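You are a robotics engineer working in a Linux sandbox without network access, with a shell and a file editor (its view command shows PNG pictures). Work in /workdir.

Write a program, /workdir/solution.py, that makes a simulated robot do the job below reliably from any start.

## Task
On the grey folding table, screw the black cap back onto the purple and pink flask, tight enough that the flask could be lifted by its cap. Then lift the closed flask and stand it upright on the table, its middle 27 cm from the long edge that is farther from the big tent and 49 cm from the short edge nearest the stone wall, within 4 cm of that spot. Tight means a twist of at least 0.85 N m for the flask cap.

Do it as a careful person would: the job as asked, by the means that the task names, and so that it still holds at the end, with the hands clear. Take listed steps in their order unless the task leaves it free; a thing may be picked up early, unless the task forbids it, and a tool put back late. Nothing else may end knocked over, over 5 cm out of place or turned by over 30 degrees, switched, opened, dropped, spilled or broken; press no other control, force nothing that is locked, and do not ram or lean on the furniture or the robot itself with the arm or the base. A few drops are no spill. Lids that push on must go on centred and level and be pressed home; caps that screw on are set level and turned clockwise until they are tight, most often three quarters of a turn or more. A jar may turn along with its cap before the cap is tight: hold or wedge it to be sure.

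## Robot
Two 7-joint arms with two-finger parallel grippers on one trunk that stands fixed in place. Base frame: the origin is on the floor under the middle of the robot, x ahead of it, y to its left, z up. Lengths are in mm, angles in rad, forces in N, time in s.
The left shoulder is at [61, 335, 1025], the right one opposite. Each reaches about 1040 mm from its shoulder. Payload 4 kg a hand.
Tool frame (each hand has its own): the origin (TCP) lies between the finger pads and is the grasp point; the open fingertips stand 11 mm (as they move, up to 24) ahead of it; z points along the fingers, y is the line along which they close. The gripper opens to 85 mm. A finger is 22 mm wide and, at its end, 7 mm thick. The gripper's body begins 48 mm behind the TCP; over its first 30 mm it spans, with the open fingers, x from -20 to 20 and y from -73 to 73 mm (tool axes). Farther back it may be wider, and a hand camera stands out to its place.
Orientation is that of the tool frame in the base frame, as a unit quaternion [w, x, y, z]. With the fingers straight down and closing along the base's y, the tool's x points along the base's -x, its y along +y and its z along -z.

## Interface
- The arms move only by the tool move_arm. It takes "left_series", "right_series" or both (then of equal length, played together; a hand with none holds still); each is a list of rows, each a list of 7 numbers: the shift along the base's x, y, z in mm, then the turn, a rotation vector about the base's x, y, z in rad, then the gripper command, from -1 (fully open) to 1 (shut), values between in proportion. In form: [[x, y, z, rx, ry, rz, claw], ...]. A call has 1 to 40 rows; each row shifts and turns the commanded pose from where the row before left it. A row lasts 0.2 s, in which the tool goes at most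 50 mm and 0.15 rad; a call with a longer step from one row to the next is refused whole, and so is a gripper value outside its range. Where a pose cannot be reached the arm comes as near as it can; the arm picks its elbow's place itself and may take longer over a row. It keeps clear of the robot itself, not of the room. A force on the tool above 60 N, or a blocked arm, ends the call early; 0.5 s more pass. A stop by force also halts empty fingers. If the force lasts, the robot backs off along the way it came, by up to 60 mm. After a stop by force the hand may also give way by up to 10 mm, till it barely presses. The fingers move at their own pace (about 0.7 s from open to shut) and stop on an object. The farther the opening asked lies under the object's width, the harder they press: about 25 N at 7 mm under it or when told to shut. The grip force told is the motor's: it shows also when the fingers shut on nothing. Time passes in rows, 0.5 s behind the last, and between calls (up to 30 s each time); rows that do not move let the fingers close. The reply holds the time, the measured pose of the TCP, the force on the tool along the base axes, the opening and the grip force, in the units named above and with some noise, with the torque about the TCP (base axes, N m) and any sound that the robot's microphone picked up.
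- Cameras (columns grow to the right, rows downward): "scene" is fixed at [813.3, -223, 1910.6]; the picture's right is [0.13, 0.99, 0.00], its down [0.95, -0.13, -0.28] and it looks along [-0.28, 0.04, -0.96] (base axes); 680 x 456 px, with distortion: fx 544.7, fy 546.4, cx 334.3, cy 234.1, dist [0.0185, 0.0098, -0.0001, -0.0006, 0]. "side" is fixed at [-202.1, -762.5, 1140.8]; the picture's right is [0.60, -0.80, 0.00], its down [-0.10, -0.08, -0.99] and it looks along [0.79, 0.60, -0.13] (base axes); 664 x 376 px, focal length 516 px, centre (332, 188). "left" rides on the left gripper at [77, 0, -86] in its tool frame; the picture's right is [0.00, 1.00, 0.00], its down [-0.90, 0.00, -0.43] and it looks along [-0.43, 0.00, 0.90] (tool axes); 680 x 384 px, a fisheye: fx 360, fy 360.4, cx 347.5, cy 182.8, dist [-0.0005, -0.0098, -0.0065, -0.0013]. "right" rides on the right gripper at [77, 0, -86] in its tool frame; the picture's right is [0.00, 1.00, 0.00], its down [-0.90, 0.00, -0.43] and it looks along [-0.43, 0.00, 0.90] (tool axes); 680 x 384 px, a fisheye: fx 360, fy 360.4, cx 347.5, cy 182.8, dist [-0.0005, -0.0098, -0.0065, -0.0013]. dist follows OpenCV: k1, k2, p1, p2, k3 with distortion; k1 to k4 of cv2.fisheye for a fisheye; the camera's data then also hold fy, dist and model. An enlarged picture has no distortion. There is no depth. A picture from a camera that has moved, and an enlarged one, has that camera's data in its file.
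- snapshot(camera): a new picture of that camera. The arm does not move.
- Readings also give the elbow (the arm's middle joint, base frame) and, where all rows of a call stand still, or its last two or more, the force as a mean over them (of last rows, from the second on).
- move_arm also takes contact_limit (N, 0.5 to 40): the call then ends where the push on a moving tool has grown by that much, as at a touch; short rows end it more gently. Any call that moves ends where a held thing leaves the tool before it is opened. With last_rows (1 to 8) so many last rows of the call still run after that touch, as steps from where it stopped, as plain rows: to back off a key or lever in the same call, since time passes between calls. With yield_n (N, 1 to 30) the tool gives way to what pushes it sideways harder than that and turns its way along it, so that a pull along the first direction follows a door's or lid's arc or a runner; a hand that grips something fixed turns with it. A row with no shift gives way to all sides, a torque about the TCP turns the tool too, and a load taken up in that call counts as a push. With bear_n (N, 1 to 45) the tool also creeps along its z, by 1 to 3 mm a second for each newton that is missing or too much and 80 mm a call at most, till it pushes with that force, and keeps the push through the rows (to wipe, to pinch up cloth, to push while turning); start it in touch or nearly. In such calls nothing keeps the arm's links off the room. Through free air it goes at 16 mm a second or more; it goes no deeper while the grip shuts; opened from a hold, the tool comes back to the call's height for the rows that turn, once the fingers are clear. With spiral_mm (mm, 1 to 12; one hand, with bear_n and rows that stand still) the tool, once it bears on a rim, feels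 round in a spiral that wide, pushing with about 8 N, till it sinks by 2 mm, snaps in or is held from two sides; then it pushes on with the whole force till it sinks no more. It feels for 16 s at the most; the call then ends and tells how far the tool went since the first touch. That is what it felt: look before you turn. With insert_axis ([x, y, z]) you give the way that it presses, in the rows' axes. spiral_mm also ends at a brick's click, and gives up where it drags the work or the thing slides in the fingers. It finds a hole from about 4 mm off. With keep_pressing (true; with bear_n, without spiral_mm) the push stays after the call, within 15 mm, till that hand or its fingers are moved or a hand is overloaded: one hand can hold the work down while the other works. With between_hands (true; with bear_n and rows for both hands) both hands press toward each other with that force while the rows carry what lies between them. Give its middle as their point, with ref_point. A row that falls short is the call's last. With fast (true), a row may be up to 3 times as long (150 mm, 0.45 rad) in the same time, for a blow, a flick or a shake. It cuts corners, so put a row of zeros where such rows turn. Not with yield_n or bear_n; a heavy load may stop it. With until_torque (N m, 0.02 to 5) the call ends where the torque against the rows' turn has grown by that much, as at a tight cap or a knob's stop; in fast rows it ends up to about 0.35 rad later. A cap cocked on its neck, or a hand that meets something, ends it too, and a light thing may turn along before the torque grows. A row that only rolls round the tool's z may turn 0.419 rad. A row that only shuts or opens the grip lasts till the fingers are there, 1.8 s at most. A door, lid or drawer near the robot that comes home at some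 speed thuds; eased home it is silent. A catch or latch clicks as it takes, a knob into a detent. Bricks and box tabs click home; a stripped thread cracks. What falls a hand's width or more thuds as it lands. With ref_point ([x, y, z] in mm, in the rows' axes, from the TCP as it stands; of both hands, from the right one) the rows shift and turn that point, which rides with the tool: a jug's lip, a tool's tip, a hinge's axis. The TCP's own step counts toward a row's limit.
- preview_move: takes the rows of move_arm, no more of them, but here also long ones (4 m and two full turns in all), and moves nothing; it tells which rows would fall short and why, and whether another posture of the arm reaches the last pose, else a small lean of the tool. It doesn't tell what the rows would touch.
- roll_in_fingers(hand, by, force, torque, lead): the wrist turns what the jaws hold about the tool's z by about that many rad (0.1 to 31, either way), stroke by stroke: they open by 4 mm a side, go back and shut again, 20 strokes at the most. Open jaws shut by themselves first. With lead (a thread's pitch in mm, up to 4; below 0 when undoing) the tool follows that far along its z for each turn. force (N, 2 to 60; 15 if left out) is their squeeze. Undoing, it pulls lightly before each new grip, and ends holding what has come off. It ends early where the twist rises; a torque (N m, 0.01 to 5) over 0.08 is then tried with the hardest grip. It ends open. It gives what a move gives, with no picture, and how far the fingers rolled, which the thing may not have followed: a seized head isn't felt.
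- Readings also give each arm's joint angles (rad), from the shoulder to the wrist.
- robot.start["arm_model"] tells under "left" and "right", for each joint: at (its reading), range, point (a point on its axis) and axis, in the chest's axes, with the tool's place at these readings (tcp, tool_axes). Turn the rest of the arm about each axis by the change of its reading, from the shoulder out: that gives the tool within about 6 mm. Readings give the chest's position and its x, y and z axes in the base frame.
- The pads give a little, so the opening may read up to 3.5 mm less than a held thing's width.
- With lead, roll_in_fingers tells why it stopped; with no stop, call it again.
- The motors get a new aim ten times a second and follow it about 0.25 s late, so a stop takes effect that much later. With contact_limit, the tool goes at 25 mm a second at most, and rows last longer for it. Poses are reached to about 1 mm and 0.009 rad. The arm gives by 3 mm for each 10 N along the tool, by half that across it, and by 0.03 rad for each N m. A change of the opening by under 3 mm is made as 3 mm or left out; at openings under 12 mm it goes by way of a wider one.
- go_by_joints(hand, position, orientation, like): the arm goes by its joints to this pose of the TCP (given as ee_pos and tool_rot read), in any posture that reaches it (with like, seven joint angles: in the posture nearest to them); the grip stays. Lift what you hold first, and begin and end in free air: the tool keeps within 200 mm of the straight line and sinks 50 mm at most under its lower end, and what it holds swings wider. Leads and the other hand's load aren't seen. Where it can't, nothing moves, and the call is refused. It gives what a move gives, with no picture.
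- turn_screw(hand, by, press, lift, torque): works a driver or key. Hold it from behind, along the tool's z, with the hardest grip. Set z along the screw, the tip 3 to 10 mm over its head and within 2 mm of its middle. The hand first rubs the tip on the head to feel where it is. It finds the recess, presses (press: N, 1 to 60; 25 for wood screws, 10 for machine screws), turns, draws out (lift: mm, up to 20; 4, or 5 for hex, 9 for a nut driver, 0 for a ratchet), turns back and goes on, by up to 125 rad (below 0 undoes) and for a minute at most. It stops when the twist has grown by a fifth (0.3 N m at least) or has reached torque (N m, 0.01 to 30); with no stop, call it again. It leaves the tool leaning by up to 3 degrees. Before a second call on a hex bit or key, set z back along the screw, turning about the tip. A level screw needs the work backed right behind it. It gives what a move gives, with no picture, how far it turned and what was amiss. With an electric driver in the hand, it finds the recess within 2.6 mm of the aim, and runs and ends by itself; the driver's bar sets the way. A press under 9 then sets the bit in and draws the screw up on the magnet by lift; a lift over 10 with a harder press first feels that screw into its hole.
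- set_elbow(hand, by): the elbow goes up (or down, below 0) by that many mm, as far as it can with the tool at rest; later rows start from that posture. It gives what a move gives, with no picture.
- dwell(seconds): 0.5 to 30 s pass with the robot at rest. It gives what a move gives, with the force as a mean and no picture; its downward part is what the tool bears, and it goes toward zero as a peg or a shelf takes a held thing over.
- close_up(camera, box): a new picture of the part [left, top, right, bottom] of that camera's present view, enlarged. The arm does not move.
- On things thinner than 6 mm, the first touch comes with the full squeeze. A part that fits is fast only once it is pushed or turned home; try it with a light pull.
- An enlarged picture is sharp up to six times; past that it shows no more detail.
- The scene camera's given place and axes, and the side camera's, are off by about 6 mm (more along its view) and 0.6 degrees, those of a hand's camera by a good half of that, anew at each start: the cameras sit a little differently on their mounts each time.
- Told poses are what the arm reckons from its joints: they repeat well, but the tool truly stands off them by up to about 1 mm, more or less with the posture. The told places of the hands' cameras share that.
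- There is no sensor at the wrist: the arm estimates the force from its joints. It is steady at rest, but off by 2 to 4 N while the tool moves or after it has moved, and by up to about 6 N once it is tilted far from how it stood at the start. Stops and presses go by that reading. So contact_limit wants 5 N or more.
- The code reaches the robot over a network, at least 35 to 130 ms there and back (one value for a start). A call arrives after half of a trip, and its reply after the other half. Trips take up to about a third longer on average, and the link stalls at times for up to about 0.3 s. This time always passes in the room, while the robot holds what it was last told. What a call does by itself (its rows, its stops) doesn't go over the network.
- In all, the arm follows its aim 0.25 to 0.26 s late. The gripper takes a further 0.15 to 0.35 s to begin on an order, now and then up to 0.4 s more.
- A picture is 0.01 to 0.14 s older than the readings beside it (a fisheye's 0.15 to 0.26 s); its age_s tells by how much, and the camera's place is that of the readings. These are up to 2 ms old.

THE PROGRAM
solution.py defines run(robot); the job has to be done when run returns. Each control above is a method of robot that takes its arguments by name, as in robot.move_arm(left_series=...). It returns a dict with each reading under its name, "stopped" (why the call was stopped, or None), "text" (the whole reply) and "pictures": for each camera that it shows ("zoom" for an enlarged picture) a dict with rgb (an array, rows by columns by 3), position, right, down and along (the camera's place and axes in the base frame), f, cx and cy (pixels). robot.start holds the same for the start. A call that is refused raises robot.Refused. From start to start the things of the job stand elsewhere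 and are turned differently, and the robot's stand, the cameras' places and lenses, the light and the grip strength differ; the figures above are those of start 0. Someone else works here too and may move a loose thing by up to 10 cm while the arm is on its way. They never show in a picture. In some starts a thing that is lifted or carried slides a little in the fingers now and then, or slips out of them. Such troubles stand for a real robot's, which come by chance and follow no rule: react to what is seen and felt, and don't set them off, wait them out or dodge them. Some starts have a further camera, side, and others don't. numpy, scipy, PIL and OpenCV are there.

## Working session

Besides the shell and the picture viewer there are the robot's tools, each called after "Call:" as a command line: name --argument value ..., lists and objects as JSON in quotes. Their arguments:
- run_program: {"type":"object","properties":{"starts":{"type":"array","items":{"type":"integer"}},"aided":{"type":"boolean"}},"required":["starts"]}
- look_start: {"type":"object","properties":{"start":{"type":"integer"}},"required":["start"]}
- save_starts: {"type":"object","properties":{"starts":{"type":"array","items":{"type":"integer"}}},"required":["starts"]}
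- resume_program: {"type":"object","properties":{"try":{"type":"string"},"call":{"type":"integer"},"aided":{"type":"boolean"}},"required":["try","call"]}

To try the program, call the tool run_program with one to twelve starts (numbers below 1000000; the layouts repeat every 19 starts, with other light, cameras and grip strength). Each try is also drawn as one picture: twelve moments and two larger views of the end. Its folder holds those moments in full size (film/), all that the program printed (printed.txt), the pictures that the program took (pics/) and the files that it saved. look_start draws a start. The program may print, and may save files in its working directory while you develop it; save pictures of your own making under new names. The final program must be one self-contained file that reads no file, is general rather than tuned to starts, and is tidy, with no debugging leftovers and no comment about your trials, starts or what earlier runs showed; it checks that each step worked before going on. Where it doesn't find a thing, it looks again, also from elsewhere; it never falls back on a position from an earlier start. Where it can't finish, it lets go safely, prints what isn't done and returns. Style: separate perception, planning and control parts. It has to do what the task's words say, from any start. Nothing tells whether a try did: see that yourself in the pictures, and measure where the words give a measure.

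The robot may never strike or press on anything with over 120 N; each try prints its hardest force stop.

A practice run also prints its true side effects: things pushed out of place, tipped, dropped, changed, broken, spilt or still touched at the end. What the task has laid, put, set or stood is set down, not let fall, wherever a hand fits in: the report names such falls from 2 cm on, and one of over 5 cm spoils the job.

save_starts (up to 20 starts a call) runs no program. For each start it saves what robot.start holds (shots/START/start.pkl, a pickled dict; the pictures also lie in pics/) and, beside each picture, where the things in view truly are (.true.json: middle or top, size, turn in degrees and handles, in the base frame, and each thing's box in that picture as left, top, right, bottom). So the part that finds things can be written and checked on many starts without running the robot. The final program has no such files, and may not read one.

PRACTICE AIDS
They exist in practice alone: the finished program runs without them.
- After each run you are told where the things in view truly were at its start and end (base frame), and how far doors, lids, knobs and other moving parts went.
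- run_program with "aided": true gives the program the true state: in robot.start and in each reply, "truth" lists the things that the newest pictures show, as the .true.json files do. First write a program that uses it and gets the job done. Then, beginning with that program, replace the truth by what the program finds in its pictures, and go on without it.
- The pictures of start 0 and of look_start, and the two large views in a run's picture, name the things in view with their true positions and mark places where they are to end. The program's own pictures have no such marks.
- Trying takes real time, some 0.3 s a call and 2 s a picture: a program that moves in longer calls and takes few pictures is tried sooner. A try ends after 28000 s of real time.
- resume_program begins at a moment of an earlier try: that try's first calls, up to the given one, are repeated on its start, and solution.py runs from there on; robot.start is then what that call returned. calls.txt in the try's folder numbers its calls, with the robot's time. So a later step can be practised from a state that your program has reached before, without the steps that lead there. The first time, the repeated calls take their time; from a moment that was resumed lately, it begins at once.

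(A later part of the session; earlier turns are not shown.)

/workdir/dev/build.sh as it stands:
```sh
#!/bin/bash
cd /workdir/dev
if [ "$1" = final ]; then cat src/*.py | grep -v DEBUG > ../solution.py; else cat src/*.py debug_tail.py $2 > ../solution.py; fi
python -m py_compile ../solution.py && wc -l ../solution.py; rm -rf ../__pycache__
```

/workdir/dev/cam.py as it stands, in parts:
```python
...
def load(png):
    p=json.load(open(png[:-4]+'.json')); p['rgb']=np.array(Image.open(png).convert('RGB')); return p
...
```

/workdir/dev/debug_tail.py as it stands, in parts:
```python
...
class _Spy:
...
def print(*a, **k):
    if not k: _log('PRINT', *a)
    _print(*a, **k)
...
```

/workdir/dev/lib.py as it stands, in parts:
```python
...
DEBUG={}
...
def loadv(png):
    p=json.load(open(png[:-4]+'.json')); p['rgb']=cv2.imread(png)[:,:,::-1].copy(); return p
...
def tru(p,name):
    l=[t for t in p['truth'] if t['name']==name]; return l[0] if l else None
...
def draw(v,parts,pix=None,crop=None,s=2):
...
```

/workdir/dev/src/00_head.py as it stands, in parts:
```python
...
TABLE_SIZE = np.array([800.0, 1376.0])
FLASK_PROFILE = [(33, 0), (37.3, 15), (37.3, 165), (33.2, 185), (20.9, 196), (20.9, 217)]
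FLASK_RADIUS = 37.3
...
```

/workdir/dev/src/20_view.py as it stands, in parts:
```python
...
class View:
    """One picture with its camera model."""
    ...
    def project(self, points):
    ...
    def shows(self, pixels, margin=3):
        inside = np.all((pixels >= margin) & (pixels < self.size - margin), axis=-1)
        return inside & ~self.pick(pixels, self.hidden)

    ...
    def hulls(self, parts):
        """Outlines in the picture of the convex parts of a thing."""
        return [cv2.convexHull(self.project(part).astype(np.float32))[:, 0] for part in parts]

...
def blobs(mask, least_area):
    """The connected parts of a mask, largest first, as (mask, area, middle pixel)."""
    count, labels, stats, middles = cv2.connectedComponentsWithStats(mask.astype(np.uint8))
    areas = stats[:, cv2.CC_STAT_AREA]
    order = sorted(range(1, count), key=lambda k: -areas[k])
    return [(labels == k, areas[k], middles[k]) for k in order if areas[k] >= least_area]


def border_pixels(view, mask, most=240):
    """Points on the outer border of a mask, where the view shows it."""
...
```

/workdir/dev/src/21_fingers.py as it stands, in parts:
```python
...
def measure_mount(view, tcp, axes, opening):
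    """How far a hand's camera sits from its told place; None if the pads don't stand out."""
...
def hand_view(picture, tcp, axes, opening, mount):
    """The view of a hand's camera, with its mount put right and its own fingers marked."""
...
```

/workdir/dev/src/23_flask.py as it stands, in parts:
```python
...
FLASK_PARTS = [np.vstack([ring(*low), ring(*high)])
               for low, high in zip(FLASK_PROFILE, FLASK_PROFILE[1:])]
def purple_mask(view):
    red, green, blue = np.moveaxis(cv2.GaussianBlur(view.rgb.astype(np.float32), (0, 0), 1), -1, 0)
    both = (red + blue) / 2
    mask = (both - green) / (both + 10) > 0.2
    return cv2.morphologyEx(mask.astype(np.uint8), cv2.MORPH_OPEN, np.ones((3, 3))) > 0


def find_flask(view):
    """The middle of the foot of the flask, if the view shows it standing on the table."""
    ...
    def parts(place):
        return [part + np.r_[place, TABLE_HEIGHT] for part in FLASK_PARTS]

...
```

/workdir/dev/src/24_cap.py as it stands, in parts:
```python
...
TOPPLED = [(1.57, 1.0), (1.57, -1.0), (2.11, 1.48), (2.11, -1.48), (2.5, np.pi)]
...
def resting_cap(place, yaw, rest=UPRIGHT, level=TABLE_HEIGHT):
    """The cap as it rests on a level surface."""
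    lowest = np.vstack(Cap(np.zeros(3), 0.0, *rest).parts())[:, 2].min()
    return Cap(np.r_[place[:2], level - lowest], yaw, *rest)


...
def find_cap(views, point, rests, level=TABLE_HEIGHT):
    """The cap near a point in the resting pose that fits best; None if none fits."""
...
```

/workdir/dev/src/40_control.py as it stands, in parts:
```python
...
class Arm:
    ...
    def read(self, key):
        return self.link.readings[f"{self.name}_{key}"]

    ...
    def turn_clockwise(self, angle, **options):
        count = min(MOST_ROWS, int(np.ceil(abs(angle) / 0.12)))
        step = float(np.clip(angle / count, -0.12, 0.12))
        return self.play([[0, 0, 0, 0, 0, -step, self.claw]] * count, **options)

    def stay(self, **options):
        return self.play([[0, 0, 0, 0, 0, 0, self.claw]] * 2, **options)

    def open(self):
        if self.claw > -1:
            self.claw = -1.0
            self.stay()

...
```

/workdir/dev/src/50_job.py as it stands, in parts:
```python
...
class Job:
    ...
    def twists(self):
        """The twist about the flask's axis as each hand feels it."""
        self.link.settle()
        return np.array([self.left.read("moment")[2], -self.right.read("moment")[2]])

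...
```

```bash
cd /workdir/runs; for r in 005_start15 006_start15 007_start15 008_start10 008_start12 008_start16 009_start16 010_start10; do echo == $r; wc -l $r/printed.txt; tail -22 $r/printed.txt | cut -c1-210; done | head -150
```

```text
== 005_start15
46 005_start15/printed.txt
#22 t=116.5 turn left [553.5, 56.4, 946.8] F [-1.8, -1.3, 7.3] M [0.01, 0.36, 0.04] op 49.7 38.8 q7 -0.85
    right [-1.7, 0.9, 3.4] [-0.16, 0.17, -0.2] [([554.0, 57.0, 829.0], 77.0, 0), ([544.0, 54.0, 952.0], -163.0, 4)]
#23 t=117.6 turn left [553.7, 56.8, 946.7] F [-1.5, -0.2, 9.1] M [0.07, 0.37, 0.02] op 49.7 38.7 q7 -0.49
    right [-0.3, -0.3, 2.6] [-0.04, 0.22, 0.03] [([554.0, 57.0, 829.0], 77.0, 0), ([544.0, 58.0, 952.0], 174.0, 3)]
#24 t=118.8 turn left [553.5, 56.8, 946.9] F [-0.5, -0.8, 7.6] M [0.34, 0.31, -0.08] op 49.7 38.7 q7 -0.14
    right [-1.7, 0.5, 2.8] [-0.2, 0.08, 0.06] [([554.0, 57.0, 828.0], 77.0, 0), ([545.0, 62.0, 952.0], 151.0, 4)]
#25 t=119.9 turn left [553.7, 57.3, 946.8] F [-2.0, 0.5, 7.4] M [0.21, 0.18, 0.11] op 49.7 38.5 q7 0.22
    right [-0.2, 1.9, 2.1] [0.07, 0.11, -0.14] [([555.0, 57.0, 829.0], 77.0, 0), ([547.0, 65.0, 952.0], 128.0, 4)]
#26 t=121.1 turn left [554.0, 57.8, 946.7] F [0.2, 0.3, 7.4] M [0.21, 0.14, 0.04] op 49.7 38.2 q7 0.58
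    right [0.0, 0.7, 2.5] [-0.16, 0.39, -0.04] [([554.0, 57.0, 829.0], 77.0, 0), ([551.0, 67.0, 952.0], 105.0, 3)]
#27 t=122.2 turn left [554.3, 57.9, 946.7] F [-1.5, 0.4, 8.3] M [0.29, -0.2, 0.05] op 49.7 38.7 q7 0.93
    right [0.2, 0.2, 2.7] [-0.11, 0.38, -0.14] [([554.0, 57.0, 829.0], 77.0, 0), ([555.0, 68.0, 952.0], 82.0, 3)]
#28 t=123.4 turn left [554.9, 57.9, 946.6] F [-1.5, -0.1, 7.0] M [0.19, -0.17, 0.05] op 49.7 38.4 q7 1.28
    right [-0.5, -0.1, 2.8] [-0.11, 0.36, -0.09] [([554.0, 57.0, 829.0], 77.0, 0), ([559.0, 66.0, 951.0], 60.0, 3)]
#29 t=124.6 turn left [555.2, 57.7, 946.6] F [0.0, 0.9, 7.2] M [0.2, -0.41, 0.19] op 49.7 38.2 q7 1.65
    right [-0.8, -0.2, 2.8] [-0.25, 0.51, -0.13] [([554.0, 57.0, 828.0], 77.0, 0), ([563.0, 63.0, 951.0], 36.0, 3)]
#30 t=125.8 turn left [555.4, 57.5, 946.5] F [0.5, -0.1, 7.7] M [0.15, -0.12, -0.07] op 49.7 38.9 q7 2.0
    right [-0.2, 0.1, 3.1] [-0.21, 0.23, -0.14] [([554.0, 57.0, 829.0], 77.0, 0), ([564.0, 60.0, 951.0], 14.0, 3)]
#31 t=127.0 turn left [555.6, 57.1, 946.6] F [1.4, -0.7, 8.3] M [0.0, -0.27, 0.07] op 49.7 38.2 q7 2.37
    right [-0.3, 0.6, 3.3] [-0.07, 0.34, -0.17] [([554.0, 57.0, 829.0], 77.0, 0), ([565.0, 56.0, 951.0], -9.0, 3)]
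#32 pic [([554.0, 57.0, 829.0], 77.0, 0), ([565.0, 56.0, 951.0], -9.0, 3)]
#34 pic [([554.0, 57.0, 829.0], 77.0, 0), ([565.0, 55.0, 951.0], -9.0, 3)]
== 006_start15
27 006_start15/printed.txt
#5 t=137.6 grip left [553.7, 56.5, 960.8] F [0.7, 0.0, -1.0] M [0.11, 0.03, -0.12] op 0.0 31.6 q7 0.12
    R [0.8, -0.3, 2.8] -0.08 [([554.0, 57.0, 829.0], 77.0, 0)]
#6 t=139.3 turn left [553.7, 57.0, 944.3] F [-0.9, -0.2, 0.6] M [0.16, -0.2, 0.0] op 0.0 32.2 q7 0.83
    R [0.4, 0.3, 3.2] -0.18 [([554.0, 57.0, 829.0], 77.0, 0)]
#7 t=141.1 turn left [554.4, 57.4, 928.5] F [-0.6, -0.3, 0.7] M [0.1, 0.02, 0.03] op 0.0 31.6 q7 1.54
    R [0.3, 0.3, 2.6] -0.22 [([554.0, 57.0, 829.0], 77.0, 0)]
#8 t=142.8 turn left [554.7, 56.5, 921.6] F [-0.9, 0.4, 7.5] M [0.22, 0.16, 0.11] op 0.0 31.9 q7 2.24
    R [-0.6, 0.5, 2.7] -0.36 [([554.0, 57.0, 829.0], 77.0, 0)]
#9 t=145.2 turn left [555.1, 56.5, 921.5] F [-1.3, 0.8, 6.6] M [-0.23, 0.07, 0.05] op 0.0 31.7 q7 2.92
    R [-1.6, -0.3, 3.2] -0.44 [([554.0, 57.0, 829.0], 77.0, 0)]
#10 t=151.5 grip left [555.5, 56.4, 923.2] F [-0.9, -0.1, 2.7] M [0.03, 0.19, -0.02] op 3.2 0.0 q7 2.93
    R [-0.1, -0.6, 3.0] -0.4 [([554.0, 57.0, 829.0], 77.0, 0)]
#11 t=153.1 move left [551.4, 60.1, 939.2] F [3.3, 0.5, -26.1] M [0.03, 0.02, -0.01] op 3.5 0.0 q7 2.91
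#12 t=156.4 rows left [554.1, 56.4, 971.3] F [0.2, -0.6, 0.6] M [0.22, 0.05, -0.15] op 70.7 0.1 q7 0.26
#13 t=158.0 move left [554.1, 56.6, 924.6] F [-0.1, -1.7, 5.0] M [0.05, 0.15, -0.01] op 71.6 3.9 q7 0.31
#14 t=159.3 grip left [554.5, 56.8, 925.3] F [1.0, -2.2, 5.8] M [-0.01, 0.23, -0.14] op 72.1 37.7 q7 0.32
    R [0.2, 2.6, -8.7] 0.05 [([553.0, 57.0, 847.0], 103.0, 0)]
#15 t=160.3 turn left [554.2, 56.2, 927.4] F [-0.5, 0.6, 3.9] M [-0.01, -0.1, -0.54] op 69.9 31.9 q7 0.36 stopped in row 2 (left hand): the torque grew by the amount asked; the commanded pose is now the measure
    R [0.2, 1.3, -8.0] 0.61 [([553.0, 57.0, 845.0], 103.0, 0)]
#17 pic [([553.0, 57.0, 845.0], 103.0, 0)]
#18 t=161.9 dwell left [554.2, 56.3, 927.5] F [-0.5, 0.5, 4.0] M [0.04, -0.09, -0.58] op 69.9 32.0 q7 0.36
    R [0.5, 1.1, -8.3] 0.67 [([553.0, 57.0, 845.0], 103.0, 0)]
== 007_start15
18 007_start15/printed.txt
#0 t=127.0 start left [554.3, 57.4, 961.3] F [-0.2, 2.5, 8.2] M [0.05, -0.05, 0.03] op 49.7 38.1 q7 2.39 1.93 times; it has an f, cx and cy of its own
#1 t=128.6 dwell left [554.3, 57.3, 961.3] F [0.0, 2.1, 8.0] M [0.05, -0.05, 0.02] op 49.7 38.8 q7 2.39
    R [-0.2, -0.8, 2.7] -0.19 [([554.0, 57.0, 829.0], 77.0, 0), ([565.0, 56.0, 967.0], -9.0, 12)]
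#2 t=129.6 rows left [554.3, 57.2, 961.3] F [0.6, 2.4, 7.5] M [0.04, -0.1, 0.04] op 49.7 38.6 q7 2.39
    R [0.2, -0.4, 2.8] -0.12 [([554.0, 57.0, 829.0], 77.0, 0), ([565.0, 56.0, 967.0], -9.0, 12)]
#3 t=130.5 rows left [554.3, 57.1, 961.3] F [-0.1, 2.2, 7.7] M [0.02, -0.14, -0.03] op 49.7 38.0 q7 2.39
    R [0.1, -0.9, 2.9] -0.16 [([554.0, 57.0, 829.0], 77.0, 0), ([565.0, 55.0, 967.0], -9.0, 12)]
#4 t=133.1 rows left [554.7, 56.4, 961.1] F [-3.4, 3.8, 20.0] M [-0.01, -0.4, -0.04] op 49.7 38.8 q7 2.38
    R [2.2, -2.2, 2.7] -0.06 [([554.0, 57.0, 829.0], 77.0, 0), ([565.0, 55.0, 967.0], -9.0, 12)]
#5 t=134.8 rows left [558.6, 57.9, 960.5] F [7.2, 1.6, 17.7] M [-0.14, 0.01, 0.13] op 49.7 38.2 q7 2.92
    R [-1.1, -4.4, 3.6] -0.04 [([553.0, 57.0, 829.0], 77.0, 0), ([566.0, 51.0, 966.0], -43.0, 11)]
#6 t=135.8 rows left [558.6, 57.8, 960.5] F [7.2, 1.6, 18.1] M [-0.18, 0.0, 0.13] op 49.7 38.8 q7 2.92
    R [-1.2, -4.2, 3.5] -0.06 [([553.0, 57.0, 829.0], 77.0, 0), ([566.0, 50.0, 966.0], -43.0, 11)]
#7 t=138.0 grip left [559.4, 57.8, 960.9] F [1.7, 1.2, 0.1] M [-0.02, -0.02, -0.04] op 53.7 19.4 q7 2.92
    R [-1.0, -1.2, 3.1] -0.13 [([554.0, 57.0, 829.0], 77.0, 0), ([570.0, 54.0, 956.0], -51.0, 22)]
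#8 t=139.6 grip left [559.1, 57.8, 960.7] F [0.0, -0.3, -0.7] M [-0.08, -0.15, 0.07] op 54.8 0.1 q7 2.93
    R [-0.6, -0.1, 3.5] -0.22 [([554.0, 57.0, 829.0], 77.0, 0), ([570.0, 55.0, 956.0], -51.0, 22)]
#9 pic [([554.0, 57.0, 829.0], 77.0, 0), ([570.0, 54.0, 956.0], -51.0, 22)]
== 008_start10
65 008_start10/printed.txt
#38 t=81.7 move left [556.6, 59.0, 989.5] F [-0.6, 0.2, 0.3] M [0.11, 0.05, 0.05] op 49.6 36.9 q7 -1.58
    R [-4.9, 1.1, -2.0] -0.71 [([557.0, 60.0, 828.0], -99.0, 0), ([552.0, 51.0, 994.0], -117.0, 0)]
#39 t=84.8 move left [556.3, 60.6, 979.2] F [0.6, 0.4, -2.1] M [0.08, 0.17, 0.14] op 49.6 36.4 q7 -2.66
    R [-5.0, 0.8, -1.9] -0.66 [([557.0, 60.0, 829.0], -99.0, 0), ([562.0, 54.0, 983.0], -49.0, 0)]
#40 t=86.4 move left [557.5, 60.1, 966.2] F [-0.4, 0.0, 0.5] M [0.06, 0.01, 0.18] op 49.6 36.1 q7 -2.65
#41 pic [([557.0, 60.0, 829.0], -99.0, 0), ([563.0, 53.0, 970.0], -49.0, 0)]
#42 t=104.8 spiral left [552.1, 59.8, 946.7] F [10.3, -0.1, 7.0] M [0.27, -0.02, 0.08] op 49.6 36.7 q7 -2.66 the left tool went since the first touch: [-5.0, -0.1, 0.6]
    R [-10.3, -5.0, 2.2] -0.28 [([555.0, 60.0, 829.0], -100.0, 1), ([558.0, 53.0, 951.0], -48.0, 1)]
#43 t=106.8 turn left [552.0, 59.7, 946.2] F [8.1, -2.7, 8.7] M [0.37, -0.45, 0.12] op 49.6 37.0 q7 -1.94
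    R [-10.4, -4.2, 1.7] -0.43 [([555.0, 60.0, 829.0], -100.0, 1), ([551.0, 51.0, 950.0], -94.0, 1)]
#44 t=108.5 turn left [551.5, 59.8, 945.5] F [7.9, -0.9, 6.4] M [0.13, -0.13, 0.22] op 49.6 36.5 q7 -1.23
    R [-11.3, -4.2, 2.0] -0.49 [([555.0, 60.0, 829.0], -100.0, 1), ([545.0, 54.0, 950.0], -140.0, 1)]
#45 t=110.4 turn left [551.6, 60.3, 945.0] F [7.4, -0.4, 6.9] M [0.41, -0.33, 0.08] op 49.6 36.8 q7 -0.52
    R [-10.9, -4.2, 2.1] -0.44 [([555.0, 60.0, 829.0], -100.0, 1), ([543.0, 61.0, 949.0], 174.0, 1)]
#46 t=112.1 turn left [551.8, 60.8, 944.5] F [9.4, -1.2, 7.6] M [0.45, 0.09, 0.16] op 49.6 36.6 q7 0.19
    R [-11.5, -3.4, 1.1] -0.53 [([555.0, 60.0, 829.0], -100.0, 1), ([546.0, 68.0, 949.0], 128.0, 1)]
#47 t=113.9 turn left [551.5, 60.8, 944.0] F [8.3, 0.0, 8.3] M [0.17, -0.04, 0.28] op 49.6 36.7 q7 0.9
    R [-10.8, -4.3, 0.3] -0.5 [([554.0, 60.0, 829.0], -100.0, 1), ([552.0, 70.0, 948.0], 83.0, 1)]
#48 t=115.4 turn left [551.2, 60.2, 943.7] F [0.8, 1.0, 1.2] M [0.09, 0.25, -0.52] op 49.6 36.6 q7 1.31 stopped in row 4 (left hand): the torque grew by the amount asked; the commanded pose is now the measured 
    R [-4.3, -0.4, -2.2] 0.2 [([553.0, 59.0, 829.0], -101.0, 1), ([556.0, 68.0, 948.0], 56.0, 1)]
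#49 t=116.9 dwell left [551.3, 60.4, 943.8] F [0.8, 1.4, 1.3] M [-0.24, 0.59, -0.56] op 49.6 36.6 q7 1.3
    R [-4.2, 0.4, -2.1] 0.2 [([553.0, 59.0, 829.0], -102.0, 1), ([556.0, 68.0, 948.0], 57.0, 1)]
== 008_start12
65 008_start12/printed.txt
#38 t=80.6 move left [607.9, 60.7, 989.6] F [1.6, 0.2, 1.4] M [-0.09, 0.19, -0.02] op 49.6 42.2 q7 -1.51
    R [1.7, 0.4, -0.7] 0.58 [([607.0, 61.0, 829.0], -77.0, 0), ([603.0, 52.0, 993.0], -117.0, 1)]
#39 t=83.8 move left [606.2, 60.5, 979.8] F [1.2, -1.2, 0.9] M [0.11, 0.21, 0.0] op 49.6 42.1 q7 -2.61
    R [1.7, 0.5, -0.5] 0.47 [([607.0, 61.0, 829.0], -77.0, 0), ([613.0, 54.0, 984.0], -48.0, 0)]
#40 t=85.4 move left [607.0, 60.8, 966.0] F [0.7, 1.9, 3.1] M [-0.31, 0.28, -0.05] op 49.6 42.2 q7 -2.63
#41 pic [([607.0, 61.0, 829.0], -77.0, 0), ([613.0, 54.0, 970.0], -48.0, 0)]
#42 t=104.0 spiral left [601.9, 61.4, 947.4] F [8.6, -1.4, 8.0] M [-0.36, -0.2, -0.01] op 49.6 42.3 q7 -2.62 the left tool went since the first touch: [-5.0, 0.6, 0.7]
    R [-2.6, -1.7, 1.4] 0.62 [([605.0, 60.0, 829.0], -77.0, 1), ([608.0, 54.0, 951.0], -47.0, 1)]
#43 t=105.8 turn left [601.8, 61.4, 946.9] F [7.4, -1.0, 7.2] M [-0.04, -0.25, 0.01] op 49.6 42.2 q7 -1.9
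    R [-3.8, -1.7, 2.4] 0.37 [([604.0, 61.0, 829.0], -77.0, 1), ([601.0, 52.0, 950.0], -93.0, 1)]
#44 t=107.6 turn left [601.6, 61.5, 946.5] F [9.5, -0.2, 7.2] M [-0.31, 0.13, 0.08] op 49.6 42.6 q7 -1.18
    R [-4.6, -2.0, 2.9] 0.7 [([604.0, 61.0, 829.0], -77.0, 1), ([594.0, 55.0, 950.0], -139.0, 1)]
#45 t=109.5 turn left [602.0, 61.9, 945.6] F [10.0, -1.6, 7.3] M [-0.02, 0.12, -0.03] op 49.6 42.1 q7 -0.45
    R [-4.4, -0.8, 2.4] 0.68 [([604.0, 61.0, 829.0], -77.0, 1), ([592.0, 63.0, 949.0], 175.0, 1)]
#46 t=111.3 turn left [601.8, 62.1, 945.1] F [9.0, -1.3, 7.8] M [0.13, -0.28, 0.07] op 49.6 41.9 q7 0.27
    R [-5.3, -0.8, 2.5] 0.45 [([604.0, 61.0, 829.0], -77.0, 1), ([595.0, 70.0, 949.0], 130.0, 1)]
#47 t=113.1 turn left [601.5, 62.1, 944.8] F [10.5, -1.3, 6.3] M [-0.04, -0.19, -0.06] op 49.6 42.3 q7 1.0
    R [-5.0, -0.5, 2.4] 0.69 [([604.0, 61.0, 829.0], -77.0, 1), ([602.0, 71.0, 948.0], 84.0, 1)]
#48 t=114.6 turn left [602.4, 61.8, 944.2] F [1.5, 1.8, 3.2] M [-0.41, 0.15, -1.0] op 49.6 42.8 q7 1.38 stopped in row 3 (left hand): the torque grew by the amount asked; the commanded pose is now the measured 
    R [0.0, 2.2, 1.4] 1.13 [([604.0, 61.0, 829.0], -76.0, 1), ([607.0, 70.0, 948.0], 60.0, 1)]
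#49 t=116.2 dwell left [602.2, 61.6, 944.2] F [1.5, 1.8, 2.0] M [-0.21, 0.47, -0.78] op 49.6 42.4 q7 1.35
    R [-1.1, 3.3, 1.0] 1.02 [([604.0, 61.0, 829.0], -76.0, 1), ([607.0, 70.0, 948.0], 62.0, 1)]
== 008_start16
65 008_start16/printed.txt
#38 t=81.5 move left [557.9, 58.4, 990.0] F [-0.6, 0.2, 0.9] M [0.15, -0.07, 0.1] op 49.7 43.7 q7 -1.58
    R [2.7, -0.1, 1.1] 0.27 [([557.0, 59.0, 828.0], -141.0, 0), ([554.0, 50.0, 994.0], -117.0, 2)]
#39 t=85.0 move left [558.3, 59.3, 979.8] F [0.2, -1.0, 0.2] M [0.28, 0.09, 0.05] op 49.7 44.0 q7 -2.66
    R [3.0, 0.7, 1.9] 0.34 [([557.0, 59.0, 829.0], -141.0, 0), ([564.0, 52.0, 984.0], -48.0, 2)]
#40 t=86.6 move left [557.5, 58.6, 966.3] F [0.8, -0.9, 2.1] M [0.24, 0.16, 0.09] op 49.7 44.4 q7 -2.66
#41 pic [([557.0, 59.0, 829.0], -141.0, 0), ([564.0, 52.0, 971.0], -48.0, 2)]
#42 t=92.3 spiral left [558.1, 58.8, 945.3] F [0.6, 0.6, 2.2] M [0.09, -0.08, 0.03] op 49.7 44.4 q7 -2.65 the left tool went since the first touch: [-0.3, 0.0, -14.5] stopped in row 3 (left hand): it sank and b
    R [1.5, 0.5, 1.4] 0.26 [([557.0, 59.0, 829.0], -141.0, 0), ([564.0, 52.0, 950.0], -48.0, 0)]
#43 t=94.1 turn left [557.5, 58.7, 944.9] F [-2.3, 1.5, 8.4] M [0.0, 0.09, 0.25] op 49.7 44.4 q7 -1.93
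    R [1.9, 0.6, 1.3] 0.19 [([557.0, 59.0, 828.0], -141.0, 0), ([557.0, 50.0, 950.0], -94.0, 0)]
#44 t=95.9 turn left [557.5, 58.6, 944.5] F [-4.3, 1.8, 9.1] M [0.01, -0.19, 0.1] op 49.7 44.3 q7 -1.21
    R [2.4, 0.1, 1.4] 0.16 [([558.0, 59.0, 829.0], -141.0, 0), ([551.0, 53.0, 949.0], -140.0, 0)]
#45 t=97.8 turn left [557.8, 59.0, 943.9] F [-3.5, 2.1, 7.3] M [0.19, 0.0, 0.21] op 49.7 43.8 q7 -0.5
    R [3.8, -0.2, 0.8] 0.13 [([558.0, 59.0, 829.0], -141.0, 0), ([549.0, 60.0, 949.0], 175.0, 0)]
#46 t=99.6 turn left [557.8, 59.5, 943.3] F [-2.9, 1.1, 5.2] M [0.24, -0.12, 0.13] op 49.7 43.7 q7 0.21
    R [3.6, 0.4, 1.6] 0.04 [([558.0, 59.0, 829.0], -141.0, 0), ([552.0, 66.0, 948.0], 129.0, 0)]
#47 t=101.4 turn left [558.2, 59.4, 942.8] F [-2.4, 3.0, 7.6] M [0.1, 0.02, 0.23] op 49.7 44.9 q7 0.91
    R [3.1, -1.0, 0.9] 0.08 [([558.0, 59.0, 829.0], -141.0, 0), ([559.0, 68.0, 948.0], 83.0, 0)]
#48 t=103.0 turn left [557.7, 58.9, 942.4] F [-3.6, 0.6, 2.4] M [-0.02, -0.07, -0.65] op 49.7 44.7 q7 1.34 stopped in row 4 (left hand): the torque grew by the amount asked; the commanded pose is now the measur
    R [3.1, 0.3, 0.8] 0.97 [([557.0, 58.0, 829.0], -143.0, 0), ([562.0, 66.0, 947.0], 56.0, 0)]
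#49 t=104.7 dwell left [558.2, 58.7, 942.4] F [-3.3, -0.5, 1.6] M [-0.04, 0.04, -0.81] op 49.7 44.3 q7 1.34
    R [2.5, 2.2, 1.7] 1.16 [([557.0, 58.0, 829.0], -143.0, 0), ([563.0, 66.0, 948.0], 56.0, 0)]
== 009_start16
16 009_start16/printed.txt
s q7 1.337 az -2.163 Raz 0.907 Mz -0.73 1.08 op 49.7 74.8 [-143.0, 56.0] 
s q7 1.337 az -2.162 Raz 0.909 Mz -0.68 1.02 op 49.7 74.8 [-143.0, 56.0] 
0 q7 1.351 az -2.179 Raz 0.892 Mz -0.16 0.42 op 49.7 74.8 [-144.0, 55.0] 
1 q7 1.363 az -2.192 Raz 0.881 Mz 0.12 0.17 op 49.7 74.8 [-145.0, 54.0] 
2 q7 1.381 az -2.210 Raz 0.864 Mz 0.66 -0.29 op 49.7 74.8 [-146.0, 53.0] 
3 q7 1.408 az -2.241 Raz 0.859 Mz 0.79 -0.33 op 49.7 74.4 [-148.0, 52.0] 
4 q7 1.431 az -2.268 Raz 0.860 Mz 0.71 -0.32 op 49.7 74.4 [-149.0, 50.0] 
5 q7 1.461 az -2.303 Raz 0.863 Mz 0.52 -0.2 op 49.7 74.0 [-151.0, 48.0] 
```

```bash
cd /workdir/dev; cat > x1.py <<'E'

def run(robot):
    spy=_Spy(robot); job=Job(spy); a=job.left; r=job.right; a.claw=1; r.claw=1
    zero=np.array([0.2,-0.1])
    print('grip',a.read('grasp_force'),r.read('grasp_force'))
    for bear in (25,):
        a.stay(bear_n=bear,keep_pressing=True)
        for k in range(16):
            a.turn_clockwise(0.07,bear_n=bear,keep_pressing=True)
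            tr=[(t['yaw']) for t in spy.st.get('truth',[]) if 'flask' in t['name']]
            f=job.twists()
            print(bear,k,f-zero,a.position,a.read('force'),r.read('force'),tr,(tr[1]-tr[0])%360 if len(tr)>1 else '',spy.st['clock'])
E
./build.sh dev x1.py; grep -n "^10[0-5] " /workdir/runs/012_start20/calls.txt
```

```text
1351 ../solution.py
100:100 155.9 s move_arm
101:101 158.2 s move_arm
102:102 159.2 s dwell
103:103 168.4 s move_arm
104:104 169.5 s dwell
105:105 170.2 s move_arm
```

Call:
resume_program --try "012_start20" --call 103 --aided true

```text
start 20: the program ran to its end; ended at 198 s after 33 calls; force stops 0; side effects: flask is still touched; flask/cap is still touched; picture: runs/013_start20/film.png
truly, at the start (base frame, mm): drinking flask middle [600.0, -26.0, 828.0], turned -139.0 degrees; grey folding table top [927.0, 1.0, 720.0], turned 180.0 degrees
truly, at the end (base frame, mm): drinking flask middle [655.0, 105.0, 828.0], turned -157.0 degrees; grey folding table top [927.0, 1.0, 720.0], turned 180.0 degrees; flask cap middle [663.0, 110.0, 947.0], turned 31.0 degrees; grey folding table middle [927.0, 1.0, 359.0], turned 180.0 degrees
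grip 27.8 27.9
25 0 [0.39 0.85] [651.1 103.7 943.9] [-5.5, 4.2, 24.0] [3.7, 1.5, 0.9] [-140.0, 56.0] 196.0 171.2
25 1 [0.71 0.9 ] [651.4 103.8 943.5] [-7.2, 4.8, 23.9] [3.8, 2.1, 0.4] [-140.0, 53.0] 193.0 172.9
25 2 [0.94 1.28] [651.6 103.9 943.2] [-6.0, 5.3, 24.9] [2.0, 2.3, 0.7] [-141.0, 50.0] 191.0 174.7
25 3 [0.94 1.13] [651.6 104.  942.7] [-4.8, 4.8, 24.4] [2.9, 1.6, 1.0] [-141.0, 48.0] 189.0 176.5
25 4 [0.62 0.98] [651.8 103.9 941. ] [-6.5, 5.4, 23.7] [2.9, 0.7, 1.2] [-141.0, 48.0] 189.0 178.3
25 5 [0.57 0.83] [652.2 104.2 939.5] [-5.9, 4.7, 24.2] [2.7, -0.2, 1.1] [-141.0, 48.0] 189.0 180.1
25 6 [0.48 0.49] [652.6 104.7 938.1] [-3.7, 4.4, 23.3] [2.9, -0.6, 1.0] [-142.0, 48.0] 190.0 181.8
25 7 [0.5  0.54] [652.4 104.5 937.2] [-6.4, 4.9, 23.8] [3.6, -1.0, 1.0] [-142.0, 48.0] 190.0 183.6
25 8 [0.72 0.97] [652.3 104.2 936.3] [-7.4, 4.4, 23.7] [3.4, -0.2, 0.4] [-142.0, 47.0] 189.0 185.4
25 9 [0.89 0.79] [652.7 104.5 935.4] [-4.6, 3.4, 24.4] [4.7, -0.2, 1.2] [-143.0, 47.0] 190.0 187.2
25 10 [0.85 0.87] [653.6 104.9 935.1] [-2.7, 1.3, 23.8] [2.8, -1.5, 1.1] [-146.0, 44.0] 190.0 189.0
25 11 [0.6  0.46] [653.1 104.5 935. ] [-4.1, 2.1, 24.8] [3.9, -1.9, 1.6] [-150.0, 40.0] 190.0 190.8
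25 12 [0.4  0.21] [653.2 104.7 934.9] [-5.9, 3.0, 25.1] [3.5, -2.2, 1.5] [-153.0, 36.0] 189.0 192.5
25 13 [0.82 0.42] [653.8 105.2 934.9] [-4.2, 3.8, 24.4] [4.5, -3.0, 1.0] [-156.0, 33.0] 189.0 194.3
25 14 [0.97 0.82] [653.9 105.5 934.3] [-3.2, 5.7, 24.1] [5.5, 0.5, 0.7] [-157.0, 31.0] 188.0 196.1
25 15 [0.79 0.67] [654.1 105.4 932.8] [-2.7, 3.2, 23.4] [5.8, -0.3, 0.7] [-157.0, 31.0] 188.0 197.9
```

```bash
cd /workdir/dev; cat >> lib.py <<'E'
def mounts(run):
    out={}
    for hand in ('left','right'):
        for f in sorted(glob.glob(f'/workdir/runs/{run}/v*_{hand}.png'))[1:]:
            p=loadv(f)
            if p.get('model')!='fisheye':
                m=measure_mount(View(p),np.array(p['tcp']),np.array(p['rot']),p['opening'])
                out[hand]=m if m is not None else np.zeros(4); break
    return out
_mm={}
def jview(f):
    run=f.split('/')[-2]
    if run not in _mm: _mm[run]=mounts(run)
    p=loadv(f)
    return hand_view(p,np.array(p['tcp']),np.array(p['rot']),p['opening'],_mm[run][p['hand']]),p
E
cat > t8.py <<'E'
from lib import *
for f in sorted(glob.glob('/workdir/runs/012_*/v*_right.png')):
    v,p=jview(f)
    if not v.fisheye: continue
    t=tru(p,'drinking flask')
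    if not t: continue
    c=np.array(t['centre']); d=np.linalg.norm(c[:2]-np.array(p['tcp'][:2]))
    if p['tcp'][2]>900: continue
    s=find_flask(v); 
    if s is None: print(f[-26:],'none'); continue
    u=(c-v.position)*[1,1,0]; u/=np.linalg.norm(u)
    print(f[-26:],int(d),round((s-c)@u,1),round(np.cross(u,s-c)[2],1),DEBUG['flask'])
E
python t8.py
```

```text
012_start19/v039_right.png 161 -1.6 0.6 [1.   0.98 0.98]
012_start19/v045_right.png 75 -5.1 0.1 [1.   0.95 0.77]
012_start19/v053_right.png 4 -3.1 -0.5 [0.99 0.94 0.27]
012_start19/v124_right.png 156 -2.0 0.7 [1.   0.98 0.99]
012_start19/v130_right.png 76 -4.4 -0.1 [1.   0.95 0.73]
012_start19/v187_right.png 156 -1.7 0.1 [0.99 0.98 0.91]
012_start19/v193_right.png 76 -3.9 -0.2 [0.99 0.96 0.73]
012_start19/v215_right.png 154 -1.8 0.1 [0.99 0.98 0.93]
012_start19/v221_right.png 76 -4.4 -0.4 [0.99 0.96 0.73]
012_start19/v243_right.png 156 -1.9 -0.4 [0.99 0.98 0.93]
012_start19/v249_right.png 76 -4.4 -0.7 [1.   0.95 0.73]
012_start19/v271_right.png 156 -1.7 0.4 [0.99 0.98 0.93]
012_start19/v277_right.png 76 -4.0 -0.2 [0.99 0.96 0.73]
012_start19/v299_right.png 156 -1.8 0.0 [0.99 0.98 0.93]
012_start19/v305_right.png 76 -4.1 -0.3 [0.99 0.96 0.74]
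012_start19/v327_right.png 157 -2.5 -0.1 [0.99 0.98 0.93]
012_start19/v333_right.png 76 -4.9 -0.5 [0.99 0.96 0.73]
012_start20/v016_right.png 164 -2.9 -0.3 [1.   0.99 1.  ]
012_start20/v022_right.png 77 -4.6 0.0 [1.   0.97 0.83]
012_start20/v065_right.png 161 -2.3 -0.5 [1.   0.98 0.99]
012_start20/v071_right.png 76 -5.0 -0.1 [1.   0.96 0.78]
012_start20/v079_right.png 4 -2.2 0.1 [0.99 0.98 0.51]
012_start20/v233_right.png 149 -2.1 -0.4 [1.   0.99 1.  ]
012_start20/v240_right.png 76 -4.3 -0.3 [1.   0.96 0.78]
012_start20/v249_right.png 164 -2.2 0.2 [1.   0.98 1.  ]
012_start25/v036_right.png 169 -2.7 0.9 [1.   0.98 0.95]
012_start25/v042_right.png 76 -4.1 0.5 [0.99 0.97 0.74]
012_start25/v050_right.png 4 -2.6 -0.1 [0.99 0.97 0.35]
012_start25/v293_right.png 159 -2.4 0.3 [1.   0.99 1.  ]
012_start25/v300_right.png 77 -3.9 0.1 [0.99 0.98 0.83]
012_start25/v309_right.png 163 -2.2 0.1 [1.   0.98 1.  ]
012_start26/v036_right.png 157 -2.5 1.6 [1.   0.97 0.94]
012_start26/v042_right.png 77 -5.7 1.3 [1.   0.95 0.7 ]
012_start26/v050_right.png 5 -3.9 0.7 [0.99 0.95 0.23]
012_start26/v093_right.png 162 -2.9 1.7 [1.   0.98 0.98]
012_start26/v100_right.png 77 -4.7 1.0 [1.   0.96 0.82]
012_start26/v109_right.png 164 -2.3 1.9 [1.   0.98 0.99]
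```

```bash
cd /workdir/dev; cat > t9.py <<'E'
from lib import *
ims=[]
for f in ['012_start20/v016_right.png','012_start20/v022_right.png','012_start20/v079_right.png','012_start26/v042_right.png']:
    v,p=jview('/workdir/runs/'+f); t=tru(p,'drinking flask'); foot=np.r_[t['centre'][:2],720]
    im=(255*(v.rgb[:,:,::-1]/255.)**0.7).astype(np.uint8).copy()
    for h in v.hulls([foot+q for q in FLASK_PARTS]): cv2.polylines(im,[np.round(h).astype(np.int32)],True,(0,255,255),1)
    for u in border_pixels(v,blobs(purple_mask(v),300)[0][0]): cv2.circle(im,tuple(np.round(u).astype(int)),1,(0,0,255),-1)
    ims.append(im)
cv2.imwrite('o.png',np.vstack([np.hstack(ims[:2]),np.hstack(ims[2:])]))
E
python t9.py
```

```text
(no output)
```

View /workdir/dev/o.png

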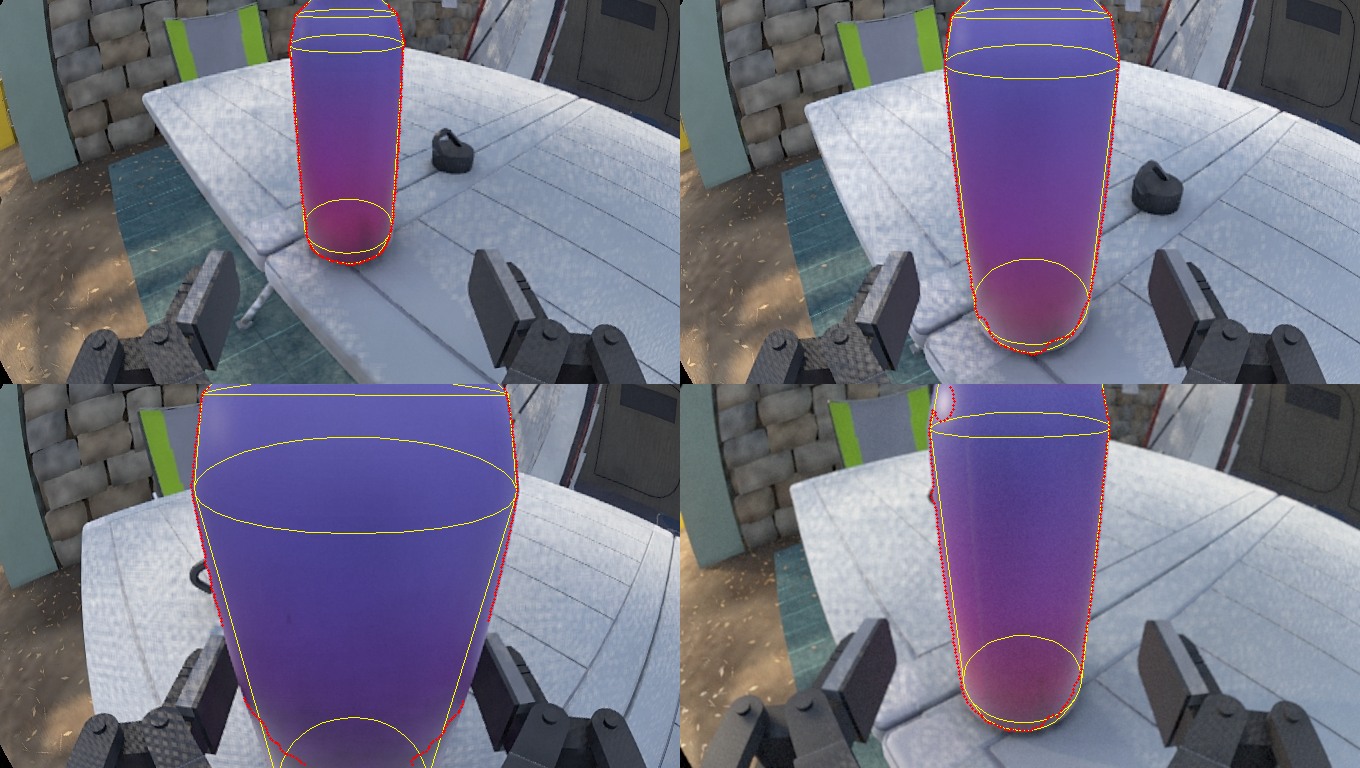

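```bash
cd /workdir/dev; python - <<'E'
import re
p='src/00_head.py'; s=open(p).read()
s=s.replace("FLASK_PROFILE = [(33, 0), (37.3, 15), (37.3, 165), (33.2, 185), (20.9, 196), (20.9, 217)]",
"FLASK_PROFILE = [(33, 0), (37.3, 15), (37.3, 65), (37.3, 115), (37.3, 165), (33.2, 185),\n                 (20.9, 196), (20.9, 217)]")
open(p,'w').write(s)
E
python t8.py | awk 'NR%2==0'
```

```text
012_start19/v045_right.png 75 -1.3 0.1 [1.   0.97 0.83]
012_start19/v124_right.png 156 -0.4 0.8 [1.   0.98 0.99]
012_start19/v187_right.png 156 -0.0 0.3 [0.99 0.98 0.93]
012_start19/v215_right.png 154 -0.3 0.3 [0.99 0.98 0.92]
012_start19/v243_right.png 156 -0.6 -0.2 [0.99 0.98 0.94]
012_start19/v271_right.png 156 -0.5 0.6 [0.99 0.98 0.95]
012_start19/v299_right.png 156 -0.5 0.2 [0.99 0.98 0.94]
012_start19/v327_right.png 157 -1.1 0.1 [0.99 0.98 0.93]
012_start20/v016_right.png 164 -1.7 -0.3 [1.   0.99 1.  ]
012_start20/v065_right.png 161 -0.8 -0.5 [1.   0.99 1.  ]
012_start20/v079_right.png 4 -1.8 0.0 [1.   0.98 0.75]
012_start20/v240_right.png 76 -1.0 -0.2 [1.   0.98 0.88]
012_start25/v036_right.png 169 -1.7 0.8 [1.   0.98 0.94]
012_start25/v050_right.png 4 -1.9 -0.1 [1.   0.97 0.63]
012_start25/v300_right.png 77 -1.5 0.0 [1.   0.98 0.95]
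012_start26/v036_right.png 157 -0.1 1.5 [1.   0.98 0.92]
012_start26/v050_right.png 5 -1.8 0.7 [1.   0.95 0.61]
012_start26/v100_right.png 77 -1.2 1.0 [1.   0.98 0.91]
```

```bash
cd /workdir/runs; grep -n "   > search\|   > cap\|PRINT" 012_start19/log.txt | cut -c1-250 | head -48; python - <<'E'
import json,glob
last=None
for f in sorted(glob.glob('/workdir/runs/012_start19/v*.json')):
    t=[t for t in json.load(open(f))['truth'] if 'cap' in t['name']]
    if t:
        k=(t[0]['centre'],t[0]['yaw'],t[0]['tilt'])
        if k!=last: print(f[-15:],t[0] if last is None else k); last=k
E
```

```text
14:   > search [728.   0. 735.] [2.22] Cap(middle=array([729.02,   0.62, 730.5 ]), yaw=-3.0756843790531256, tilt=0.0, roll=0.0) [65.97 22.08  7.63 30.49 16.51 27.56] 0.71
21:   > cap Cap(middle=array([729.94,  -0.41, 730.5 ]), yaw=-3.1433821214937048, tilt=0.0, roll=0.0) [30.44 -3.6  -2.82  6.95  7.   18.48] 0.67
25:   > cap Cap(middle=array([729.57,  -0.47, 730.5 ]), yaw=-3.1424978604942284, tilt=0.0, roll=0.0) [35.32 -2.53 -1.82  5.36  5.49 16.24] 0.72
38:   > search [676. 300. 735.] [2.55] Cap(middle=array([679.52, 302.46, 730.5 ]), yaw=-2.9768012636457457, tilt=0.0, roll=0.0) [83.6   2.72  4.96 20.59 15.1  22.11] 0.67
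64:   > cap Cap(middle=array([680.18, 300.28, 730.5 ]), yaw=-3.041888244367576, tilt=0.0, roll=0.0) [32.1  -0.94 -0.7  13.96 11.64 23.72] 0.69
67:   > cap Cap(middle=array([680.08, 300.12, 730.5 ]), yaw=-3.032138525895857, tilt=0.0, roll=0.0) [32.68  6.52  6.12 12.93 13.89 18.84] 0.71
74:PRINT Setback: the left hand was stopped: stopped in row 8 (left hand): the held thing left the tool; the commanded pose is now the measured one.
86:   > search [592. 268. 735.] [2.17] None [6.37 6.19 6.05 8.71 5.95 6.34] 0.27
89:   > search [572. 312. 735.] [2.47] None [ -1.32   4.75  72.35   2.26  -1.65 -10.76] 0.52
102:   > search [580. 276. 735.] [2.11] Cap(middle=array([568.01, 286.82, 745.99]), yaw=-0.03362792709099002, tilt=1.57, roll=-1.0) [ 5.86  7.04 78.11 11.7   5.01  5.26] 0.55
109:   > cap Cap(middle=array([568.72, 285.57, 745.99]), yaw=-0.012659184450493443, tilt=1.57, roll=-1.0) [19.74 14.85 37.68 18.49 18.32 14.24] 0.59
113:   > cap Cap(middle=array([569.21, 285.6 , 745.99]), yaw=-0.0028438509434872646, tilt=1.57, roll=-1.0) [23.6  22.18 36.17 20.33 20.13 17.63] 0.56
127:   > search [680. 296. 735.] [2.52] Cap(middle=array([678.63, 301.07, 730.5 ]), yaw=-1.081428969486767, tilt=0.0, roll=0.0) [29.09  0.53 -0.86  5.93  9.33 15.47] 0.66
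145:   > cap Cap(middle=array([679.37, 300.67, 730.5 ]), yaw=-1.0763941112287718, tilt=0.0, roll=0.0) [33.55  0.74  4.38 15.45 10.92 23.19] 0.7
148:   > cap Cap(middle=array([679.54, 300.91, 730.5 ]), yaw=-1.0686290792958777, tilt=0.0, roll=0.0) [35.35  7.68  7.87 14.04 13.05 18.04] 0.71
155:PRINT Setback: the left hand was stopped: stopped in row 5 (left hand): the held thing left the tool; the commanded pose is now the measured one.
167:   > search [756. 296. 735.] [4.87] Cap(middle=array([749.85, 286.99, 743.37]), yaw=-2.1371318346346126, tilt=2.5, roll=3.141592653589793) [21.26  5.53  3.48 15.23 18.64 34.7 ] 0.69
174:   > cap Cap(middle=array([750.86, 286.85, 743.37]), yaw=-2.105637016033987, tilt=2.5, roll=3.141592653589793) [18.43  8.14  9.5  11.04 10.79 33.23] 0.69
178:   > cap Cap(middle=array([750.46, 286.7 , 743.37]), yaw=-2.1055173941352763, tilt=2.5, roll=3.141592653589793) [16.6  11.86 12.24 13.17 13.35 33.75] 0.67
192:   > search [704. 300. 735.] [3.92] Cap(middle=array([714.58, 298.07, 730.5 ]), yaw=-0.03330582484364461, tilt=0.0, roll=0.0) [31.66  2.05  3.72 16.4  18.12 27.64] 0.56
210:   > cap Cap(middle=array([710.61, 297.84, 743.37]), yaw=-0.06089009870576236, tilt=2.5, roll=3.141592653589793) [19.15  4.91  7.1  12.73 11.15 27.05] 0.71
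211:PRINT Setback: the cap is no longer within reach.
222:   > search [704. 296. 735.] [3.89] Cap(middle=array([714.35, 298.27, 730.5 ]), yaw=-0.04953735088329935, tilt=0.0, roll=0.0) [31.72  3.29  4.51 15.87 16.4  27.1 ] 0.55
240:   > cap Cap(middle=array([710.59, 297.66, 743.37]), yaw=-0.05874516784943262, tilt=2.5, roll=3.141592653589793) [19.61  4.58  6.49 12.07 11.37 27.43] 0.71
241:PRINT Setback: the cap is no longer within reach.
252:   > search [704. 300. 735.] [3.9] Cap(middle=array([714.38, 298.49, 730.5 ]), yaw=-0.044786168686754925, tilt=0.0, roll=0.0) [31.35  2.87  4.16 16.59 17.08 26.77] 0.55
270:   > cap Cap(middle=array([710.62, 297.59, 743.37]), yaw=-0.0589225248408816, tilt=2.5, roll=3.141592653589793) [20.07  5.29  6.57 12.36 11.49 28.37] 0.71
271:PRINT Setback: the cap is no longer within reach.
282:   > search [704. 300. 735.] [4.03] Cap(middle=array([714.51, 298.38, 730.5 ]), yaw=-0.045003959305679825, tilt=0.0, roll=0.0) [32.07  2.94  4.01 16.38 17.02 27.72] 0.55
300:   > cap Cap(middle=array([710.5 , 297.72, 743.37]), yaw=-0.05522346053114194, tilt=2.5, roll=3.141592653589793) [19.19  5.88  6.73 12.5  11.17 26.62] 0.7
301:PRINT Setback: the cap is no longer within reach.
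312:   > search [704. 300. 735.] [3.82] Cap(middle=array([714.86, 298.11, 730.5 ]), yaw=-0.03703034753034672, tilt=0.0, roll=0.0) [31.63  2.61  4.58 15.78 17.81 26.82] 0.55
330:   > cap Cap(middle=array([710.53, 297.66, 743.37]), yaw=-0.05933585273115095, tilt=2.5, roll=3.141592653589793) [18.83  4.94  6.63 12.23 11.46 26.89] 0.7
331:PRINT Setback: the cap is no longer within reach.
342:   > search [704. 300. 735.] [3.84] Cap(middle=array([714.57, 298.23, 730.5 ]), yaw=-0.039144456537775756, tilt=0.0, roll=0.0) [31.44  3.44  4.23 16.38 17.29 26.87] 0.56
360:   > cap Cap(middle=array([710.56, 297.95, 743.37]), yaw=-0.059558209978396795, tilt=2.5, roll=3.141592653589793) [19.2   5.21  6.92 11.93 11.29 25.88] 0.7
361:PRINT Setback: the cap is no longer within reach.
367:PRINT Not done: the cap isn't screwed tight and the flask isn't on its spot.
368:PRINT clock 539.8
v004_right.json {'name': 'flask cap', 'centre': [721.0, 0.0, 747.0], 'size': [69.0, 50.0, 55.0], 'yaw': 180.0, 'tilt': 0, 'foot_top_z': [720.0, 775.0]}
v032_right.json ([671.0, 299.0, 747.0], -174.0, 0)
v078_right.json ([585.0, 277.0, 740.0], -92.0, 90)
v117_right.json ([685.0, 292.0, 747.0], -62.0, 0)
v155_right.json ([742.0, 272.0, 735.0], -121.0, 145)
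v180_right.json ([728.0, 297.0, 735.0], -4.0, 145)
/v226_left.json ([728.0, 297.0, 735.0], -3.0, 145)
```

```bash
cd /workdir/dev; cat > t10.py <<'E'
from lib import *
ims=[]
for f in sorted(glob.glob('/workdir/runs/012_start19/v*.png')):
    n=int(f.split('/')[-1][1:4])
    if not (78<=n<=107 or 155<=n<=211): continue
    v,p=jview(f); t=tru(p,'flask cap')
    if v.fisheye or not t or p['f']>2200: pass
    if v.fisheye or not t: continue
    c=np.array(t['centre'])
    if not v.shows(v.project(c)): continue
    cap=find_cap([v],c,TOPPLED)
    cap=cap or resting_cap(c,0)
    im=cv2.resize(draw(v,cap.parts(),s=1),(300,300)); cv2.putText(im,f"{n} {cap.tilt} {cap.roll:.1f} {DEBUG['support']}",(5,20),0,0.6,(0,0,255),2); ims.append(im)
while len(ims)%5: ims.append(ims[0]*0)
cv2.imwrite('o.png',np.vstack([np.hstack(ims[i:i+5]) for i in range(0,len(ims),5)]))
E
python t10.py
```

```text
(no output)
```

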